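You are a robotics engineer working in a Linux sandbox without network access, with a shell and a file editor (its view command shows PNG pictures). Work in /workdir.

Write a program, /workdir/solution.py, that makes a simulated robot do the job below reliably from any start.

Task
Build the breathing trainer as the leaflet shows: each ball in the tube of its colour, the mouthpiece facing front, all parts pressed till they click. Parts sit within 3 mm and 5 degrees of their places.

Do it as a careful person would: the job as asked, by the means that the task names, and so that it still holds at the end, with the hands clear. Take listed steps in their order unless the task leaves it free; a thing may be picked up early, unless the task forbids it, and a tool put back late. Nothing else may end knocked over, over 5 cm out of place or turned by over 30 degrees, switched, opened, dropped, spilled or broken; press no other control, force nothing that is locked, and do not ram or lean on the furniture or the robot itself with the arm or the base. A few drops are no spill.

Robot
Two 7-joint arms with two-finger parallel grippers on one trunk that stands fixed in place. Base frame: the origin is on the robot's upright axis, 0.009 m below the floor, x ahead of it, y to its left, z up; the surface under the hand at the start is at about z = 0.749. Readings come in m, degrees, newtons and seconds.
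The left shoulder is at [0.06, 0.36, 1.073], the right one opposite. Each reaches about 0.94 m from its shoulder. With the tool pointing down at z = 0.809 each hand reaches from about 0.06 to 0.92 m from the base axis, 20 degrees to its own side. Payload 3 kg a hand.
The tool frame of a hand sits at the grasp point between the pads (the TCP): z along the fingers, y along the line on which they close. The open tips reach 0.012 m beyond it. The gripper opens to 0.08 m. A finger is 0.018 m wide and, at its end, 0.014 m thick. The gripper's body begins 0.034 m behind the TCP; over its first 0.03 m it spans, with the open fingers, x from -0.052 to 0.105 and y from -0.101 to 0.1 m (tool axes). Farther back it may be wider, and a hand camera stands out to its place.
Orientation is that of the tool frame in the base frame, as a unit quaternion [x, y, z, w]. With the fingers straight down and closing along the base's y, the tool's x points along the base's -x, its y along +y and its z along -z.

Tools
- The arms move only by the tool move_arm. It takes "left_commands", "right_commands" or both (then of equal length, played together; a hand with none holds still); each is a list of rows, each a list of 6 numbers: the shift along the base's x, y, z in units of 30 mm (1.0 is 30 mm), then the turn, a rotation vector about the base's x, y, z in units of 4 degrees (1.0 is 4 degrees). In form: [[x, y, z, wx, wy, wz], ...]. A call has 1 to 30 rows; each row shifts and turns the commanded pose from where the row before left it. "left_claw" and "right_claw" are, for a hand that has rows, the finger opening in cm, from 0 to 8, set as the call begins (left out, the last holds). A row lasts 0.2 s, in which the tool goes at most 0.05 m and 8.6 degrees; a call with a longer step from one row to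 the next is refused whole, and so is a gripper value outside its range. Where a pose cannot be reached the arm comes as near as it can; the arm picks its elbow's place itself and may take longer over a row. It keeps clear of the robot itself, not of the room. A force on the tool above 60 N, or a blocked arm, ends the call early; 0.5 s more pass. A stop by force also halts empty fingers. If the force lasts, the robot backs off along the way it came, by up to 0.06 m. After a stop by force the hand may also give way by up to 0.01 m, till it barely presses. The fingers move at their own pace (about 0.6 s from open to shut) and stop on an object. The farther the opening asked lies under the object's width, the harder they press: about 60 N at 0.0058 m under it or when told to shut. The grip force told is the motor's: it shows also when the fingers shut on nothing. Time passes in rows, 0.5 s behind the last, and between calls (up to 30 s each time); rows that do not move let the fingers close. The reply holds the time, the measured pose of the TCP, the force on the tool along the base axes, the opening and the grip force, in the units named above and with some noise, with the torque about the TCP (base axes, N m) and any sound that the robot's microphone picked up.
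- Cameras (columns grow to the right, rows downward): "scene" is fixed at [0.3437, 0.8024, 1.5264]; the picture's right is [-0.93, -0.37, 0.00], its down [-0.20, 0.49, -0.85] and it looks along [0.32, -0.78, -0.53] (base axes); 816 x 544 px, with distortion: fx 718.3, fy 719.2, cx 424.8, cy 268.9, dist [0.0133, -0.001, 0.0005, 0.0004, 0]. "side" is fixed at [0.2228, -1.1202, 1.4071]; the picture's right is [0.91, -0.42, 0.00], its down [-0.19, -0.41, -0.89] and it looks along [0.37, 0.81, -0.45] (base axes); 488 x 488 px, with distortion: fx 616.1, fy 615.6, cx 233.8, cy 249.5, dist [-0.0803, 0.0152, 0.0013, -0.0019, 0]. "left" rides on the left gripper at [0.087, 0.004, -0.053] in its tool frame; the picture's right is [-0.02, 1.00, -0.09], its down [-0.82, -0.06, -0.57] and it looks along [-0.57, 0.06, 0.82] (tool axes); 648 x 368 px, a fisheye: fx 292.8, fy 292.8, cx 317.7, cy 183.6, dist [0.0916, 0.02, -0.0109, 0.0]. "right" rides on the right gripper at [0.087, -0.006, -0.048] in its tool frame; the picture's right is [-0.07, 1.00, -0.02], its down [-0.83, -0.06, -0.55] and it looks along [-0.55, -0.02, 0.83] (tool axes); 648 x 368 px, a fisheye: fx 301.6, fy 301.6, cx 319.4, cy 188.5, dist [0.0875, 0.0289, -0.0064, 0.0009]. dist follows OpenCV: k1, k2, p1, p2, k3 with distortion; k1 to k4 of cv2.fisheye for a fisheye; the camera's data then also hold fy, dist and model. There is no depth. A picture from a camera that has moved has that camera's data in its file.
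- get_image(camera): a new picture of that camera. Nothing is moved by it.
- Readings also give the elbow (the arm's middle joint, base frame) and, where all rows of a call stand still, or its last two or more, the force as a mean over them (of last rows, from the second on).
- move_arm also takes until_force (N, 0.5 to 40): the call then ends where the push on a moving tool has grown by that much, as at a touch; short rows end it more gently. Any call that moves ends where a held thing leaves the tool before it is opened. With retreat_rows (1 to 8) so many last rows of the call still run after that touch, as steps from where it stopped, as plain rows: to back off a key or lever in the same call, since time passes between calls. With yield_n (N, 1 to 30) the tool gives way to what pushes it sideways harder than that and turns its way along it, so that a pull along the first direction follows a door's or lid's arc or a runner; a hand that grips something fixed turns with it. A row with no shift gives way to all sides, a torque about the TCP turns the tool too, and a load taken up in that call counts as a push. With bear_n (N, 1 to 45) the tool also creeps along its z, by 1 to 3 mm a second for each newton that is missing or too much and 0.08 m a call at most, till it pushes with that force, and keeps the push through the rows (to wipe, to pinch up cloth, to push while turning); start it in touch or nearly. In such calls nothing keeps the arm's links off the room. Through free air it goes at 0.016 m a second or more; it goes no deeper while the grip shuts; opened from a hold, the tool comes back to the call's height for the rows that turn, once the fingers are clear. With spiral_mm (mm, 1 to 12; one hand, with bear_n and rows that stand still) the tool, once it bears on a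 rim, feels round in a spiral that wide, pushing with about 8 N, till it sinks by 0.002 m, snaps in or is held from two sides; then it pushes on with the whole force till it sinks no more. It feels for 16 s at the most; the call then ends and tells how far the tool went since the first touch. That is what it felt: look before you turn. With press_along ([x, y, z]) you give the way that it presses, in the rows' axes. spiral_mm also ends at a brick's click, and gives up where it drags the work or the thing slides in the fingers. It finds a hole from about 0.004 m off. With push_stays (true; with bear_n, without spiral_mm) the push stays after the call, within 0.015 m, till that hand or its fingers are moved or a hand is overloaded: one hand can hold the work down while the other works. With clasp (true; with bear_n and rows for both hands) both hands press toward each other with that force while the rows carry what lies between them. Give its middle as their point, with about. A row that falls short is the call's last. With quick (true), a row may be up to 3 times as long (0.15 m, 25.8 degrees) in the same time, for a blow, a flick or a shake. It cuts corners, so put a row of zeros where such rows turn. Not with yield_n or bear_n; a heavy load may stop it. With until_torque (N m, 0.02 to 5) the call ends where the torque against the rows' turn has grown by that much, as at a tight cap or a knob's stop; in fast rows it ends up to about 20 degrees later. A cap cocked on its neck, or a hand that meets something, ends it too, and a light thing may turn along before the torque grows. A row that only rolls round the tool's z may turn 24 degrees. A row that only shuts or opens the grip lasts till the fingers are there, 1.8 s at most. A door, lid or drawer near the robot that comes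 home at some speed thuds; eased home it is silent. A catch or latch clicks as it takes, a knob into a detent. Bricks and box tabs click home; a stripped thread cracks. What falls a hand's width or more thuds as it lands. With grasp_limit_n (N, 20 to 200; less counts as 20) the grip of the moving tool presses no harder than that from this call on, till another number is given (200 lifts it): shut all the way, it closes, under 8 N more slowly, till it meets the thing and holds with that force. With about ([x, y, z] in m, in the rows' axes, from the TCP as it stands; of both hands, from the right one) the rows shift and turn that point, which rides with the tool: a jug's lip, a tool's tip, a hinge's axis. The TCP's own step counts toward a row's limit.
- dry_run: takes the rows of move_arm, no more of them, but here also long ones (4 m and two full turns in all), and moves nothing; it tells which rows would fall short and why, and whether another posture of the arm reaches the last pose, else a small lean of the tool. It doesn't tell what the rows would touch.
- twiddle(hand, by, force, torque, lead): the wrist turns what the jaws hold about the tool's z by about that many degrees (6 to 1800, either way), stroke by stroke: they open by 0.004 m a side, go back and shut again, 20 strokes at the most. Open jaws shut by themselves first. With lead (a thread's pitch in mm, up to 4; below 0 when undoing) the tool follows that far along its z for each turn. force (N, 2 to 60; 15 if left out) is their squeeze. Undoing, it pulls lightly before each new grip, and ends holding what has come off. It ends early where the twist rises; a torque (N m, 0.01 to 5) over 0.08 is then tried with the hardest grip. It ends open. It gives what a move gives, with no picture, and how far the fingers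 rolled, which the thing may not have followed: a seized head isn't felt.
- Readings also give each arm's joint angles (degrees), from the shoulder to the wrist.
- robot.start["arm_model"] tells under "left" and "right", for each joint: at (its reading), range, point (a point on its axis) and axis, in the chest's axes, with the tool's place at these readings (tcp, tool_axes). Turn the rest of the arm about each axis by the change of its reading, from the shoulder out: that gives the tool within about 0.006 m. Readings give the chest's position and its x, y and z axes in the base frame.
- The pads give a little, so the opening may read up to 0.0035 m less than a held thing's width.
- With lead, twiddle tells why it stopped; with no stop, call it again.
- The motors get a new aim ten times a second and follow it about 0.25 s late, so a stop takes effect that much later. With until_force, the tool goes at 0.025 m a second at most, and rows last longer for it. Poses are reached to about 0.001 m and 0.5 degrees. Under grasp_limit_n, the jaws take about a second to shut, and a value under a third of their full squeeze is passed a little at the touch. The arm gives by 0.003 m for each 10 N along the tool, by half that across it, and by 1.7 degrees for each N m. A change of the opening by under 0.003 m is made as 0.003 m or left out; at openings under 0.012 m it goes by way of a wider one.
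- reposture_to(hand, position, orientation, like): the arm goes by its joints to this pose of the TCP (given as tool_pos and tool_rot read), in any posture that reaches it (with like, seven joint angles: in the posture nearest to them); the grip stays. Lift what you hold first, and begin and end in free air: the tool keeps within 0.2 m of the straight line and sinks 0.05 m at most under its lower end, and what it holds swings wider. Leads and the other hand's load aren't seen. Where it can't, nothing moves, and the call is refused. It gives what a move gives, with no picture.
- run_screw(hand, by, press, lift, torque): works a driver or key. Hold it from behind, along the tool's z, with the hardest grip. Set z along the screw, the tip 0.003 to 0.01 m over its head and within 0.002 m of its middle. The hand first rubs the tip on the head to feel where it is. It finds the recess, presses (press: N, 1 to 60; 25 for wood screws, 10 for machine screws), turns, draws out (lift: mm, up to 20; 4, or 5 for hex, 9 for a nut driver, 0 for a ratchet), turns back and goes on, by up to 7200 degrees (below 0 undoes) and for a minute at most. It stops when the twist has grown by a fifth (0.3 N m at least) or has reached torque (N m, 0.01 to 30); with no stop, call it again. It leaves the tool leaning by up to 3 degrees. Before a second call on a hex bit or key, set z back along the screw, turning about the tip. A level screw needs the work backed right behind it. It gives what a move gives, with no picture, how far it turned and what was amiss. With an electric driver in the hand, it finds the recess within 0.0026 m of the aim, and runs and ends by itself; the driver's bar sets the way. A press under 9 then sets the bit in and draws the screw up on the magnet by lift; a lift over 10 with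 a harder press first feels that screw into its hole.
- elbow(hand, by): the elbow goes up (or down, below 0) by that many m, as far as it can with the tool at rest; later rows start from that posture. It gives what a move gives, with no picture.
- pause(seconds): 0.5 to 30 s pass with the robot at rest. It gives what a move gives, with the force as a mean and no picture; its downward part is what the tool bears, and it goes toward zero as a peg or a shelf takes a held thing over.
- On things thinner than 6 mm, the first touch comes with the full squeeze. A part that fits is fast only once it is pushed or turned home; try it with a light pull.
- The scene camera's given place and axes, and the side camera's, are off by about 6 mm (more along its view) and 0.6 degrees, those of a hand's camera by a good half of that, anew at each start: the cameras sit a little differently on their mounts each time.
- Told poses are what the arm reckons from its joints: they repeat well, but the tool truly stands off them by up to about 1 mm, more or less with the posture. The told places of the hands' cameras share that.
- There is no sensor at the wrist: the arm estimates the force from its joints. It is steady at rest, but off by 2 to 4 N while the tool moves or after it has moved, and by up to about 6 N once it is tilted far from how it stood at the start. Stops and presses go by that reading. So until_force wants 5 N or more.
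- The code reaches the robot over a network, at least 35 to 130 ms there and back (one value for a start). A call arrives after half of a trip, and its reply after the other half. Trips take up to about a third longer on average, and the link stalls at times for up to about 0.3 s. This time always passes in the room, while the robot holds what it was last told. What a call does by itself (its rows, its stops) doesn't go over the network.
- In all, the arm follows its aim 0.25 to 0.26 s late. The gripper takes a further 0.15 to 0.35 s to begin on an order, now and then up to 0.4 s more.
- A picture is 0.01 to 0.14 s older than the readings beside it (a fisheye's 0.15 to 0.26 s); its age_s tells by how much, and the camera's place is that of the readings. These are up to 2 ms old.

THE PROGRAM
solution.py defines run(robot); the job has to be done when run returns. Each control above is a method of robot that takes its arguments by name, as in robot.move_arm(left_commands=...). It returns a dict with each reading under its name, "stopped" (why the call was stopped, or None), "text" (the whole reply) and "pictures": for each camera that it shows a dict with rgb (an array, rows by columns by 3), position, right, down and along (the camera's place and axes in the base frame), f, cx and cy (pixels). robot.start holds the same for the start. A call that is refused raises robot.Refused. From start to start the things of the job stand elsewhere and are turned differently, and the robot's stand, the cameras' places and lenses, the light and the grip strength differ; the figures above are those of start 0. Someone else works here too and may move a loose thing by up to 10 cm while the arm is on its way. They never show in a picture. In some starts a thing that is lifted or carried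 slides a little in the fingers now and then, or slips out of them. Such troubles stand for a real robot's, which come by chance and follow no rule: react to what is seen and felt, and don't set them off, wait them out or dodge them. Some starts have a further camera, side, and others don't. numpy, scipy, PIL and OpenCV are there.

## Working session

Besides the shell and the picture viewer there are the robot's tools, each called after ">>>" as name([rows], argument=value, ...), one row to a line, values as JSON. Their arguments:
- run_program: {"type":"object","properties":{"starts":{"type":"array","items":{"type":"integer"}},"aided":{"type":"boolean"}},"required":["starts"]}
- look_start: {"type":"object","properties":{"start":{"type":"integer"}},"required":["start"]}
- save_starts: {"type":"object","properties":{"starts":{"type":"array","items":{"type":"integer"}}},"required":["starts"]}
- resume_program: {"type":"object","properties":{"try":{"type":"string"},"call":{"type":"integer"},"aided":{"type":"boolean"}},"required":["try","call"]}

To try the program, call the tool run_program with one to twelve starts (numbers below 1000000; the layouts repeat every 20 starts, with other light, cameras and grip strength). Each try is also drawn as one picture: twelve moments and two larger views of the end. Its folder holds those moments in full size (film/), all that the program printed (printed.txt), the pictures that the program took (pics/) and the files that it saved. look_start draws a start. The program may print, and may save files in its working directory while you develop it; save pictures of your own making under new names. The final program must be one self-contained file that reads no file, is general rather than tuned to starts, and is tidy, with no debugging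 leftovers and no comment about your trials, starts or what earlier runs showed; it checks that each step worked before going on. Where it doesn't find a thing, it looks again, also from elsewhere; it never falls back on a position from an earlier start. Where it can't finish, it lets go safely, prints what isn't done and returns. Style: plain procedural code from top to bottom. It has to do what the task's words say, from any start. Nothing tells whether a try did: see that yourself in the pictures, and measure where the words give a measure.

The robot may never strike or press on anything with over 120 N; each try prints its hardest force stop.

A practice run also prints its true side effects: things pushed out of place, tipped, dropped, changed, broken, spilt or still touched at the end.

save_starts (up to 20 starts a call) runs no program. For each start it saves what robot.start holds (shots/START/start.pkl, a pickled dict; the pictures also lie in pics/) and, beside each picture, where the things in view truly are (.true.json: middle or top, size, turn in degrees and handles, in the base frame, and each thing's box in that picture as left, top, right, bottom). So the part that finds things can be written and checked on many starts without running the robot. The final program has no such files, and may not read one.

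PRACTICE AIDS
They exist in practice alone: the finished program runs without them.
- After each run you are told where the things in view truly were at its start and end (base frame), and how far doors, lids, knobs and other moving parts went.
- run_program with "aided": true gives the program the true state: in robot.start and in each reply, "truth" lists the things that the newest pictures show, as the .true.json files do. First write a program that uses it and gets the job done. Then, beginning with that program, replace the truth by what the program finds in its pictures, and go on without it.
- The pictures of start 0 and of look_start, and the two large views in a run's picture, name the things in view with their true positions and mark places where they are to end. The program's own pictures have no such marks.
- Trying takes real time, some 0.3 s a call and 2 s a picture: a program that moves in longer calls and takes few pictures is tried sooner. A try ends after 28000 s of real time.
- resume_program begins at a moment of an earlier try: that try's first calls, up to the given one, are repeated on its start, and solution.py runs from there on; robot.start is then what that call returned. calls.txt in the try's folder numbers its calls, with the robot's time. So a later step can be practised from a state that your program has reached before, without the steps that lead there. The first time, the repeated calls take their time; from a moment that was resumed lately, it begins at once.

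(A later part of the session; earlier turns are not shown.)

```bash
cd /workdir && cat src/p6_find.py src/p7_plan.py
```

```text
# ---------------------------------------------------------------- looking

STATIONS = (((0.54, 0.44, 1.03), -10), ((0.55, 0.16, 1.03), -10), ((0.69, 0.09, 1.02), 2), ((0.70, 0.34, 1.02), 0))
SURE = {"base": 0.5, "top": 0.55, "tube": 0.51, "ball": 0.6, "filter": 0.5, "mouthpiece": 0.55}  # merits


def viewpoints(job, hand, point, distance):
    """Free tool poses from which a hand's camera sees a point: poses, directions to the camera and costs."""
    lens, tools, costs = job["lenses"][hand], [], []
    for yaw in range(0, 360, 20):
        for pitch in range(-30, 46, 15):
            rotation = tool_rotation(yaw, pitch)
            for aside, stretch in ((0, 1), (0, 1.35), (-0.4, 1), (0.4, 1), (0, 1.8)):
                target = apply(lens, unit([aside, -0.05, 1]) * distance * stretch)
                tools.append(frame(rotation, point - rotation @ target))
                costs.append(abs(aside) + 1.5 * (stretch - 1) + abs(pitch) / 150)
    tools, boxes = np.array(tools), hand_boxes(job, hand, 0.08)
    joints, strain = inverse(job, hand, tools)
    costs = np.where(lowest_point(boxes, tools) > job["bench"] + 0.05, strain + costs, np.inf)
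    tools, joints, costs = (values[np.isfinite(costs)] for values in (tools, joints, costs))
    sights, free = unit((tools @ lens)[:, :3, 3] - point), np.ones(len(tools), bool)
    for weight, points in [(0.7, obstacles(job))] + [(3.0, arm_points(job, holder)) for holder in job["held"]]:
        points = thinned(points, 0.01)
        gaps = np.minimum(clearance(boxes, tools, points, 0.045), arm_clearance(job, hand, joints, points))
        free &= gaps > 0.025
        costs += weight * ramp(gaps, 0.045, 0.0)
        around = points[np.abs(np.linalg.norm(points - point, axis=1) - 0.14) < 0.08] - point
        costs += weight * (unit(around) @ sights.T > np.cos(np.radians(10))).any(0)
    costs += np.abs(angle_between(sights, UP) - 35) / 40
    return tools[free], sights[free], costs[free]


def look(job, point, count, distance=0.2, hands=HANDS, side=(0.0, 0.0, 0.0)):
    """Pictures of a point from unlike directions, best from one side, by the hand that gets the best ones."""
    tours = []
    for hand in hands:
        tools, sights, costs = viewpoints(job, hand, point, distance)
        costs, chosen = costs - sights @ side, []
        total = 2 * np.linalg.norm(tool_pose(job, hand)[:3, 3] - point)
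        for _ in range(count if len(tools) else 0):
            chosen.append(costs.argmin())
            total += costs.min()
            costs = costs + 1.5 * ramp(angle_between(sights, sights[chosen[-1]]), 55, 0)
        if chosen:
            rolls = inverse(job, hand, tools[chosen])[0][:, 6]
            order = np.argsort(rolls * np.sign(rolls.mean() - joint_angles(job, hand)[6]))
            tours.append((total, hand, tools[chosen][order]))
    if not tours:
        return []
    _, hand, tools = cheapest(*tours)
    park(job, OTHER[hand])
    views = []
    for tool in tools:
        travel(job, hand, tool)
        if opening(job, hand) < 0.07:
            set_fingers(job, hand, 0.08)
        views.append(take_picture(job, hand))
    return views


def peek(job, hand, point, across=(0.0, 0.0, 0.0)):
    """Up to two pictures of a point, best across a direction, past the other arm, which stays where it is."""
    tools, sights, costs = viewpoints(job, hand, point, 0.22)
    costs, views = costs - sights @ (SIDE[hand] * EY - UP) + 3 * (sights @ across) ** 2, []
    set_fingers(job, hand, 0.08)
    for _ in range(min(10, len(tools))):
        k = costs.argmin()
        costs += 1.5 * ramp(angle_between(sights, sights[k]), 55, 0)
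        way = [tool_pose(job, hand)] + way_to(job, hand, tools[k])
        if in_reach(job, hand, way + [tools[k]]):
            follow(job, hand, way, tools[k])
            views.append(take_picture(job, hand))
            move(job, hand, way[::-1], 0.04)
        if len(views) == 2:
            break
    return views


def sweep(job, offsets):
    """Pictures of the whole bench from above: at each station, one for each offset."""
    groups = []
    for hand in HANDS:
        park(job, OTHER[hand])
        for station, pitch in STATIONS:
            groups.append([])
            for offset in offsets:
                travel(job, hand, frame(tool_rotation(0, pitch), np.add(station, offset) * [1, SIDE[hand], 1]))
                groups[-1].append(take_picture(job, hand))
    return groups


def inspect(job, name, lead):
    """Looks closely where a part may be, and follows it if it shows nearby. Gives merit, pose and pictures."""
    model = job["models"][name]
    for _ in range(3):
        set_pose(job, name, lead)
        aim = middle_of(job, name) - 0.03 * UP * (name == "base")
        views = look(job, aim, 2, 0.23 if name == "base" else 0.18)
        found = best_first([rated(job, name, lead, views)] + search(job, name, views, aim))
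        if found[0][0] < SURE[model["type"]]:
            views += look(job, aim, 2, 0.27, side=2 * UP)
            found = best_first([rated(job, name, found[0][1], views)] + search(job, name, views, aim)
                               + (search_tumbled(job, name, views, aim) if name != "base" else []))
        merit, lead = found[0]
        if merit < 0.25 or np.linalg.norm(apply(lead, model["middle"]) - middle_of(job, name)) < 0.03:
            break
    return merit, lead, views


def leads_to(job, name, last):
    """Poses at which a part may be: where it was last, then what ever wider looks suggest."""
    middle = job["models"][name]["middle"]
    if last is not None:
        yield last
    for wide in (False, True, True) if last is not None else (True, True):
        job["poses"] = {other: pose for other, pose in job["poses"].items() if other != name or name == "base"}
        if wide:
            views = sum(sweep(job, [job["dice"].uniform((-0.06, -0.06, 0), (0.02, 0.06, 0.02))]), [])
        else:
            views = look(job, np.append(last[:2, 3], job["bench"]), 4, 0.3)
        tried = []
        for merit, pose in search(job, name, views):
            place = apply(pose, middle)
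            if merit > 0.3 and len(tried) < 2 and all(np.linalg.norm(place - other) > 0.05 for other in tried):
                tried.append(place)
                yield pose


def locate(job, name):
    """Finds a part that stands or lies loose. Gives the pictures that show it."""
    sure, last = SURE[job["models"][name]["type"]], job["poses"].get(name)
    best = (sure - 0.08, last, [])
    for lead in leads_to(job, name, last):
        best = best_first([best, inspect(job, name, lead)])[0]
        if best[0] > sure - 0.04:
            break
    if best[1] is not None:
        set_pose(job, name, best[1])
    if not best[2]:
        raise Setback("the %s is not to be seen" % name)
    clear_clutter(job, name)
    return best[2]


# ---------------------------------------------------------------- surveying the bench

def crowded(points, count, radius):
    return points[cKDTree(points).query(points, count + 1)[0][:, -1] < radius]


def clutter_near(job, name, margin):
    near = np.linalg.norm(job["clutter"] - middle_of(job, name), axis=1) < job["models"][name]["radius"] + margin
    near[near] = gap_to(job, name, job["clutter"][near]) < margin
    return near


def clear_clutter(job, name):
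    """Takes a part's own points out of the clutter."""
    job["clutter"] = job["clutter"][~clutter_near(job, name, 0.009)]


def map_clutter(job, clouds):
    """Keeps the stereo points that are on no part as obstacles. Tall things show sparsely at their tops."""
    clouds = [cloud[(cloud[:, 2] > job["bench"] + 0.007) & (cloud[:, 0] > 0.42)] for cloud in clouds]
    points = np.vstack(clouds)
    witnesses = sum(cKDTree(cloud).query(points)[0] < 0.006 for cloud in clouds)
    job["clutter"] = thinned(np.vstack([points[witnesses > 1]] + [crowded(cloud, 6, 0.012) for cloud in clouds]), 0.004)
    for name in job["poses"]:
        clear_clutter(job, name)
    tops = crowded(crowded(job["clutter"], 4, 0.012), 14, 0.025) - 0.004 * UP
    tall = cKDTree(tops[tops[:, 2] > job["bench"] + 0.11] * (1, 1, 0.15))
    tops = np.vstack([tops, points[tall.query(points * (1, 1, 0.15))[0] < 0.01] + 0.004 * UP])
    columns = np.vstack([tops - depth * UP for depth in np.arange(0, 0.3, 0.012)])
    job["clutter"] = np.vstack([thinned(columns[columns[:, 2] > job["bench"]], 0.006), np.zeros(3)])


def find_front_edge(job, views):
    """The line along which the bench's colour begins, as a frame on it whose x points into the bench."""
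    steps, seen = 0.0, 0.5
    for view in views:
        colours, shown = plan_view(job, view, job["bench"])
        unlike = np.minimum(np.linalg.norm(colours - BENCH_COLOUR, axis=2), 0.4)
        shown = shown[:-2] & shown[2:]
        steps, seen = steps + shown * (unlike[:-2] - unlike[2:]), seen + shown
    steps = cv2.GaussianBlur(np.pad(steps / seen, ((1, 1), (0, 0))), (0, 0), 1.0)
    lines = [frame(turn(UP, yaw), (x, 0.0, job["bench"]))
             for x, yaw in product(np.arange(0.38, 0.72, 0.002), np.arange(-30, 30, 0.5))]
    return max(lines, key=lambda line: steps[cell_of(apply(line, np.linspace(-0.5 * EY, 0.5 * EY, 120)))].mean())


def within_bench(job, points):
    """How far points lie behind the bench's front edge."""
    return unapply(job["edge"], points)[..., 0]


def edge_risk(job, points):
    """From 0 to 1, how easily a part that is lost over some points would roll off the bench."""
    return ramp(within_bench(job, points), 0.2, 0.0) ** 2


def free_spots(job, points, radius, count, near):
    """Places on the bench in easy reach, with room of about a radius to some points."""
    spots = grid_at(job["bench"])[::3, ::3].reshape(-1, 3)
    room = cKDTree(points[:, :2]).query(spots[:, :2])[0] - radius
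    reach = reach_to(job, spots)
    costs = 2 * (ramp(room, 0.05, 0) + ramp(reach, 0.64, 0.8) + np.linalg.norm(spots - near, axis=1))
    costs += 4 * edge_risk(job, spots)
    costs[(room < 0.008) | (reach > 0.8) | (within_bench(job, spots) < radius + 0.02) | (np.abs(spots[:, 1]) > 0.6)] = np.inf
    chosen = []
    while len(chosen) < count and np.isfinite(costs.min()):
        chosen.append((costs.min(), spots[costs.argmin()]))
        costs[np.linalg.norm(spots - chosen[-1][1], axis=1) < 0.06] = np.inf
    return chosen


def feel_bench(job):
    """Measures the bench's height with a fingertip. Tells whether that worked."""
    for _, spot in free_spots(job, obstacles(job), 0.03, 8, np.array([0.62, 0.0, job["bench"]])):
        cost, hand, tool = fingertip_pose(job, [spot], 0.0, obstacles(job), (0,))
        if np.isfinite(cost):
            touched = touch(job, hand, tool, 0.0, 0.015)
            height = tool_pose(job, hand)[2, 3] - FINGER_TIP
            steer(job, hand, shifted(tool, 0.05 * UP))
            if touched and abs(height - job["bench"]) < 0.008:
                job["bench"] = height
                return True
    return False


def socket_colours(job, views):
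    """The order of the colours of the base's rings."""
    rings = np.array([circle(18.3, DECK, x, ROW_Y) for x in (-PITCH, 0, PITCH)]) * job["scale"] / 1000
    seen = np.hstack([colours_at(job, view, project(job, view, apply(job["poses"]["base"], rings))) for view in views])
    match = {colour: paint_match(seen, PAINT[colour]).mean(1) for colour in COLOURS}
    return max(permutations(COLOURS), key=lambda order: sum(match[colour][k] for k, colour in enumerate(order)))


def calibrate_on_base(job, rise):
    """Calibrates with pictures of the base from all round, near and far, during which it stood still."""
    mounts, scale, bench = dict(job["mounts"]), job["scale"], job["bench"]
    for _ in range(3):
        aim = apply(job["poses"]["base"], 0.03 * UP)
        views = sum((look(job, aim, count, distance, [hand])
                     for hand in HANDS for count, distance in ((2, 0.34), (3, 0.2))), [])
        for _, pose in search(job, "base", views[-5:])[:1]:
            set_pose(job, "base", shifted(pose, (bench - pose[2, 3]) * UP))
            calibrate(job, views, (12, 10, 7, 4, 3, 2, 2), rise)
        if min(agreement(job, "base", job["poses"]["base"], [view]) for view in views) > 0.42:
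            return views
        job.update(mounts=dict(mounts), bench=bench)
        set_scale(job, scale)
        locate(job, "base")
    return locate(job, "base")


def map_bench(job, groups):
    """Notes the bench's edge, the parts and the clutter that groups of pictures show."""
    views = [group[0] for group in groups]
    job["edge"], job["poses"] = find_front_edge(job, views), {}
    for name in job["models"]:
        for merit, pose in search(job, name, views)[:1]:
            if merit > 0.3 or name == "base":
                set_pose(job, name, pose)
    map_clutter(job, [apply(camera_pose(job, group[0]), stereo_points(job, group)) for group in groups])


def survey(job):
    """Maps the bench, finds the parts, and measures the kit, the bench's height and the cameras' seats."""
    groups = sweep(job, [(0, 0, 0), (-0.04, 0, 0), (0, 0.04, 0)])
    views = [group[0] for group in groups]
    balance_colours(job, views)
    found = search(job, "base", views)
    if not found:
        raise Setback("the base is not to be seen")
    job["poses"] = {"base": found[0][1]}
    calibrate(job, views, (8, 8, 6, 4, 3), 0.02)
    map_bench(job, groups)
    close = calibrate_on_base(job, 1e-6 if feel_bench(job) else 0.02)
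    job["order"] = socket_colours(job, close)
    job["shapes"] = kit_shapes(job["order"])
    set_scale(job, job["scale"])
    base = job["poses"]["base"]
    map_bench(job, groups)
    set_pose(job, "base", base)


# ---------------------------------------------------------------- choosing grasps

ANY_TURN = range(0, 360, 15)
# Where a part can be gripped: place and width (mm), the hand's turns about the part's z, and a cost.
HANDLES = {
    "base": [((0, POST_Y, 94), 12.0, (off, 180 + off), abs(off) / 40) for off in range(-75, 91, 15)]
    + [((0, PORT_Y, 40), 21.8, ANY_TURN, 4.0)],
    "top": [((x, 0, 12), 58.0, (0, 180), abs(x) / 25) for x in (0, -20, 20, -42, 42)],
    "tube": [((0, 0, z), 29.0, ANY_TURN, 0.0) for z in (92, 75, 52, 30)],
    "ball": [((0, 0, 4), 21.0, ANY_TURN, 0.0)],
    "filter": [((0, 0, 25), 48.0, ANY_TURN, 0.0), ((0, 0, 49), 22.0, ANY_TURN, 0.5), ((0, 0, 2), 28.6, ANY_TURN, 1.0)],
    "mouthpiece": [(apply(SPOUT, (0, 0, 18)), 27.0, (90, 270), 0.0)]
    + [((0, 0, 8), 28.6, ANY_TURN, 0.3), ((0, 0, 2), 28.6, ANY_TURN, 1.6)]
    + [((0, y, z), 28.6, (90, 270), (z - 16) / 5 + abs(y) / 10) for y in (0, -3) for z in (16, 18, 20, 22, 24, 26)],
}
PLAY = 0.011  # how much wider than a part the fingers open
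HOVER = 0.06


def grasps_of(job, name):
    """A part's grasps in its frame. Those of one family differ only by a turn about a round part's axis.

    Only firm ones can push a part home: held by its spout, the mouthpiece cocks and jams."""
    model, rows = job["models"][name], []
    for k, (place, width, turns, cost) in enumerate(HANDLES[model["type"]]):
        place, width = np.array(place) * job["scale"] / 1000, width * job["scale"] / 1000
        pitches = range(-50, 51, 10) if model["type"] in ("ball", "base") else range(-170, 181, 10)
        tools = np.array([frame(tool_rotation(yaw, pitch), place) for pitch in pitches for yaw in turns])
        low, high = hand_boxes(job, "left", width + 0.004)
        free = ((clearance((low[:FINGER_BOXES], high[:FINGER_BOXES]), tools, model["skin"], 0.004) > 0)
                & (clearance((low[FINGER_BOXES:], high[FINGER_BOXES:]), tools, model["skin"], 0.004) > 0.003))
        rows += [(tools[i], width, cost, 1000 * k + (i // len(turns) if model["round"] else i), abs(place[1]) < 0.005)
                 for i in np.nonzero(free)[0]]
    return dict(zip(("tool", "width", "cost", "family", "firm"), map(np.array, zip(*rows))))


def above_floor(job, name, pose, tools, widths):
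    """Raises tool poses till the fingertips clear what a part rests on. Gives them and how far each rose."""
    floor = pose[2, 3] - 0.0062 * job["scale"] if "ball" in name else job["bench"] + 0.0015
    slopes = np.abs(tools[:, 2, :3])
    tips = tools[:, 2, 3] - slopes[:, 0] * 0.009 - slopes[:, 1] * (widths / 2 + 0.02) - slopes[:, 2] * FINGER_TIP
    rise = np.maximum(0.0, floor - tips)
    return shifted(tools, rise[:, None] * UP), rise


def pose_costs(job, hand, tools, widths, ways_in, points):
    """What tool poses cost in strain, lean and tightness, also along ways in; inf where they can't be taken."""
    costs = np.full(len(tools), np.inf)
    if len(tools):
        points = points[np.linalg.norm(points - tools[:, :3, 3].mean(0), axis=1) < 0.45]
    for width in np.unique(widths):
        low, high = hand_boxes(job, hand, width)
        low[FINGER_BOXES:] -= 0.003
        high[FINGER_BOXES:] += 0.003
        gaps = lowest_point((low[FINGER_BOXES:], high[FINGER_BOXES:]), tools) - job["bench"]
        able = np.nonzero((widths == width) & (lean_of(tools) < 72) & (gaps > 0))[0]
        joints, strain = inverse(job, hand, tools[able])
        costs[able] = strain + (lean_of(tools[able]) / 45) ** 2
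        able, joints = able[np.isfinite(strain)], joints[np.isfinite(strain)]
        if not len(able):
            continue
        gaps[able] = np.minimum(gaps[able], arm_clearance(job, hand, joints, points))
        near = points[cKDTree(tools[able, :2, 3]).query(points[:, :2])[0] < 0.22]
        for offset in [np.zeros(3)] + [share * way for way in ways_in for share in (0.3, 0.65, 1.0)]:
            gaps[able] = np.minimum(gaps[able], clearance((low, high), shifted(tools, offset)[able], near, 0.016))
            costs[able[gaps[able] < 0.0003]] = np.inf
            able = able[np.isfinite(costs[able])]
        for way in ways_in:
            costs[able] += 0.2 * inverse(job, hand, shifted(tools, way)[able])[1]
        costs[able] += 2 * ramp(gaps[able], 0.016, 0) ** 2
    return costs


def finger_ends(tools, widths):
    """Where the two fingers end, opened for parts of some widths."""
    aside = tools[..., :3, 1] * (np.asarray(widths)[..., None] / 2 + 0.013)
    return np.array([tools[..., :3, 3] + FINGER_TIP * tools[..., :3, 2] + side * aside for side in (1, -1)])


def pick_costs(job, hand, name, grasps):
    """The tool poses that take a part where it is, and their costs; places where the fingers failed cost more."""
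    pose = job["poses"][name]
    tools, rise = above_floor(job, name, pose, pose @ grasps["tool"], grasps["width"])
    slant = np.degrees(np.arcsin(np.minimum(1, np.abs(tools[:, 2, 1]))))
    costs = np.where((rise < 0.0095) & (slant < 40), grasps["cost"] + (slant / 15) ** 2, np.inf)
    able = np.isfinite(costs)
    doubtful = clutter_near(job, name, 0.03)  # stereo smears round a part's outline
    costs[able] += pose_costs(job, hand, tools[able], grasps["width"][able] + PLAY, [-HOVER * tools[able, :3, 2], 0.05 * UP],
                              obstacles(dict(job, clutter=job["clutter"][~doubtful]), name))
    ends = finger_ends(tools, grasps["width"])
    tips = np.vstack([ends - back * tools[:, :3, 2] for back in (0.012, 0.03)])
    costs += 0.2 * cKDTree(job["clutter"][doubtful]).query_ball_point(tips, 0.012, return_length=True).sum(0)
    for miss in job["misses"]:
        costs += 1.5 * ((np.linalg.norm((ends - miss)[..., :2], axis=2) < 0.015) & (ends[..., 2] < miss[2] + 0.001)).sum(0)
    return tools, costs


def place_costs(job, hand, name, goal, grasps, able):
    """What it costs to set a part at a goal and let go, with each of the grasps that are able."""
    tools = above_floor(job, name, goal, goal @ grasps["tool"], grasps["width"])[0][able]
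    costs = np.where(able, grasps["cost"], np.inf)
    costs[able] += pose_costs(job, hand, tools, grasps["width"][able] + 0.005,
                              [-0.05 * tools[:, :3, 2], 0.06 * UP], obstacles(job, name))
    return costs


def meeting(job, giver, give, take, places):
    """The cheapest pose, at one of some places, of a part that one hand gives by a grasp and the other takes."""
    across = unit((take[:3, 2] - give[:3, 2]) * SIDE[giver])
    downward = unit(take[:3, 2] + give[:3, 2] + 1e-4 * np.cross(across, give[:3, 1]))
    level = np.array([np.cross(downward, across), across, -downward])
    angles = np.array(list(product(range(0, 360, 30), (0, -25, 25), (0, -30, 30))))
    rotations = Rotation.from_euler("yxz", angles, degrees=True).as_matrix() @ level
    poses = np.reshape([frame(rotation, place - rotation @ give[:3, 3]) for rotation in rotations for place in places],
                       (-1, 4, 4))
    costs = 5 * edge_risk(job, poses[:, :3, 3]) + 6 * ((poses @ give)[:, 2, 3] - job["bench"] - 0.26)
    stands = [(giver, give), (OTHER[giver], take)]
    stands += [(hand, grasp @ frame(position=-HOVER * UP)) for hand, grasp in stands]
    points = thinned(obstacles(job), 0.01)
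    for hand, grasp in stands:
        tools = poses @ grasp
        costs[(lean_of(tools) > 100) | (lowest_point(hand_boxes(job, hand, 0.08), tools) < job["bench"] + 0.03)] = np.inf
        able = np.isfinite(costs)
        joints, strain = inverse(job, hand, tools[able])
        strain[arm_clearance(job, hand, joints, points) < 0.02] = np.inf
        costs[able] += 0.5 * strain + (lean_of(tools[able]) / 180) ** 2
    for k in np.argsort(costs)[:min(200, np.isfinite(costs).sum())]:
        if all(clearance(hand_boxes(job, hand, 0.08), [poses[k] @ grasp], points)[0] > 0.025 for hand, grasp in stands):
            return costs[k], poses[k]
    return np.inf, None


def hand_gaps(job, giver, give, given, takes, taken):
    """For poses of the taking hand, its least gap to the giving one, with their fingers open or shut on these widths."""
    points = apply(give, np.vstack([hand_points(job, giver, given + play) for play in (0.0, PLAY)]))
    return np.min([clearance(hand_boxes(job, OTHER[giver], taken + play), takes, points, 0.02) for play in (0.0, PLAY)], 0)


def plan_handover(job, giver, give, width, grasps, costs, tries):
    """How the other hand best takes over, given what its grasps cost: cost, grasp's index and part's pose."""
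    apart = angle_between(grasps["tool"][:, :3, 2], give[:3, 2])
    costs = np.where(apart > 75, costs + ramp(apart, 110, 75), np.inf)
    for taken in np.unique(grasps["width"]):
        able = np.isfinite(costs) & (grasps["width"] == taken)
        gaps = hand_gaps(job, giver, give, width, grasps["tool"][able], taken)
        costs[able] += np.where(gaps > 0.003, 1.5 * ramp(gaps, 0.02, 0) ** 2, np.inf)
    best = (np.inf, None, None)
    places = [(x, y, job["bench"] + 0.26) for x, y in ((0.62, 0.0), (0.64, 0.12), (0.64, -0.12), (0.69, 0.0))]
    for k in np.argsort(costs)[:tries]:
        if costs[k] + 0.3 < best[0]:
            cost, pose = meeting(job, giver, give, grasps["tool"][k], places)
            best = cheapest(best, (cost + costs[k], k, pose))
    return best


def least_by_family(grasps, costs):
    least = np.full(grasps["family"].max() + 1, np.inf)
    np.minimum.at(least, grasps["family"], costs)
    return least[grasps["family"]]


def plan_route(job, name, goals, may_hand_over, firmly=False):
    """The cheapest way to pick a part up so that it can be set at one of some goals (cost and pose), or None."""
    grasps, best = grasps_of(job, name), {"cost": np.inf}
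    goals, usable = sorted(goals, key=lambda goal: goal[0]), grasps["firm"] | (not firmly)
    picks = {hand: pick_costs(job, hand, name, grasps) for hand in HANDS}

    def route(cost, hand, k, onward=None):
        grasp = np.linalg.inv(job["poses"][name]) @ picks[hand][0][k]
        found = {"cost": cost, "hand": hand, "grasp": grasp, "width": grasps["width"][k], "onward": onward}
        return found if cost < best["cost"] else best

    for goal_cost, goal in goals:
        for hand, (_, costs) in picks.items():
            able = usable & (goal_cost + least_by_family(grasps, costs) < best["cost"])
            costs = goal_cost + costs + least_by_family(grasps, place_costs(job, hand, name, goal, grasps, able))
            best = route(costs.min(), hand, costs.argmin())
    for hand, (tools, costs) in picks.items() if may_hand_over and goals else []:
        if costs.min() + 3 < best["cost"]:
            onward = least_by_family(grasps, np.min([cost + place_costs(job, OTHER[hand], name, goal, grasps, usable)
                                                     for cost, goal in goals[:8]], 0))
            for k in np.argsort(costs)[:40]:
                if costs[k] + onward.min() + 3.5 < best["cost"]:
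                    give = np.linalg.inv(job["poses"][name]) @ tools[k]
                    cost = plan_handover(job, hand, give, grasps["width"][k], grasps, onward, 4)[0]
                    best = route(costs[k] + cost + 2.5, hand, k, (grasps, onward))
    return best if np.isfinite(best["cost"]) else None


def placing(job, hand, goals):
    """The cheapest of some goals for what a hand holds, as it sits in the fingers: cost and tool pose."""
    hold, best = job["held"][hand], (np.inf, None)
    name, model = hold["name"], job["models"][hold["name"]]
    grasp = np.linalg.inv(hold["pose"])
    tools = np.array([frame(turn(UP, yaw)) @ grasp for yaw in (range(0, 360, 10) if model["round"] else [0])])
    grasps = {"tool": tools, "width": np.full(len(tools), hold["width"]), "cost": 0.0}
    for goal_cost, goal in sorted(goals, key=lambda goal: goal[0]):
        if goal_cost < best[0]:
            placed, rise = above_floor(job, name, goal, goal @ tools, grasps["width"])
            costs = goal_cost + place_costs(job, hand, name, goal, grasps, rise < 0.008) + 200 * rise
            best = cheapest(best, (costs.min(), placed[costs.argmin()]))
    return best


def fingertip_pose(job, spots, width, points, pitches, yaws=ANY_TURN, ways=()):
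    """The cheapest way to set the fingertips' lowest edge on one of some spots: cost, hand and tool pose."""
    tools = np.array([frame(tool_rotation(yaw, pitch), spot) @ frame(position=(-0.009 * np.sign(pitch), 0, -FINGER_TIP))
                      for spot in spots for yaw in yaws for pitch in pitches])
    best = (np.inf, None, None)
    for hand in HANDS:
        costs = pose_costs(job, hand, tools, np.full(len(tools), width), [0.04 * UP, *ways], points)
        costs += np.linalg.norm(tool_pose(job, hand)[:3, 3] - spots[0])
        best = cheapest(best, (costs.min(), hand, tools[costs.argmin()]))
    return best
```

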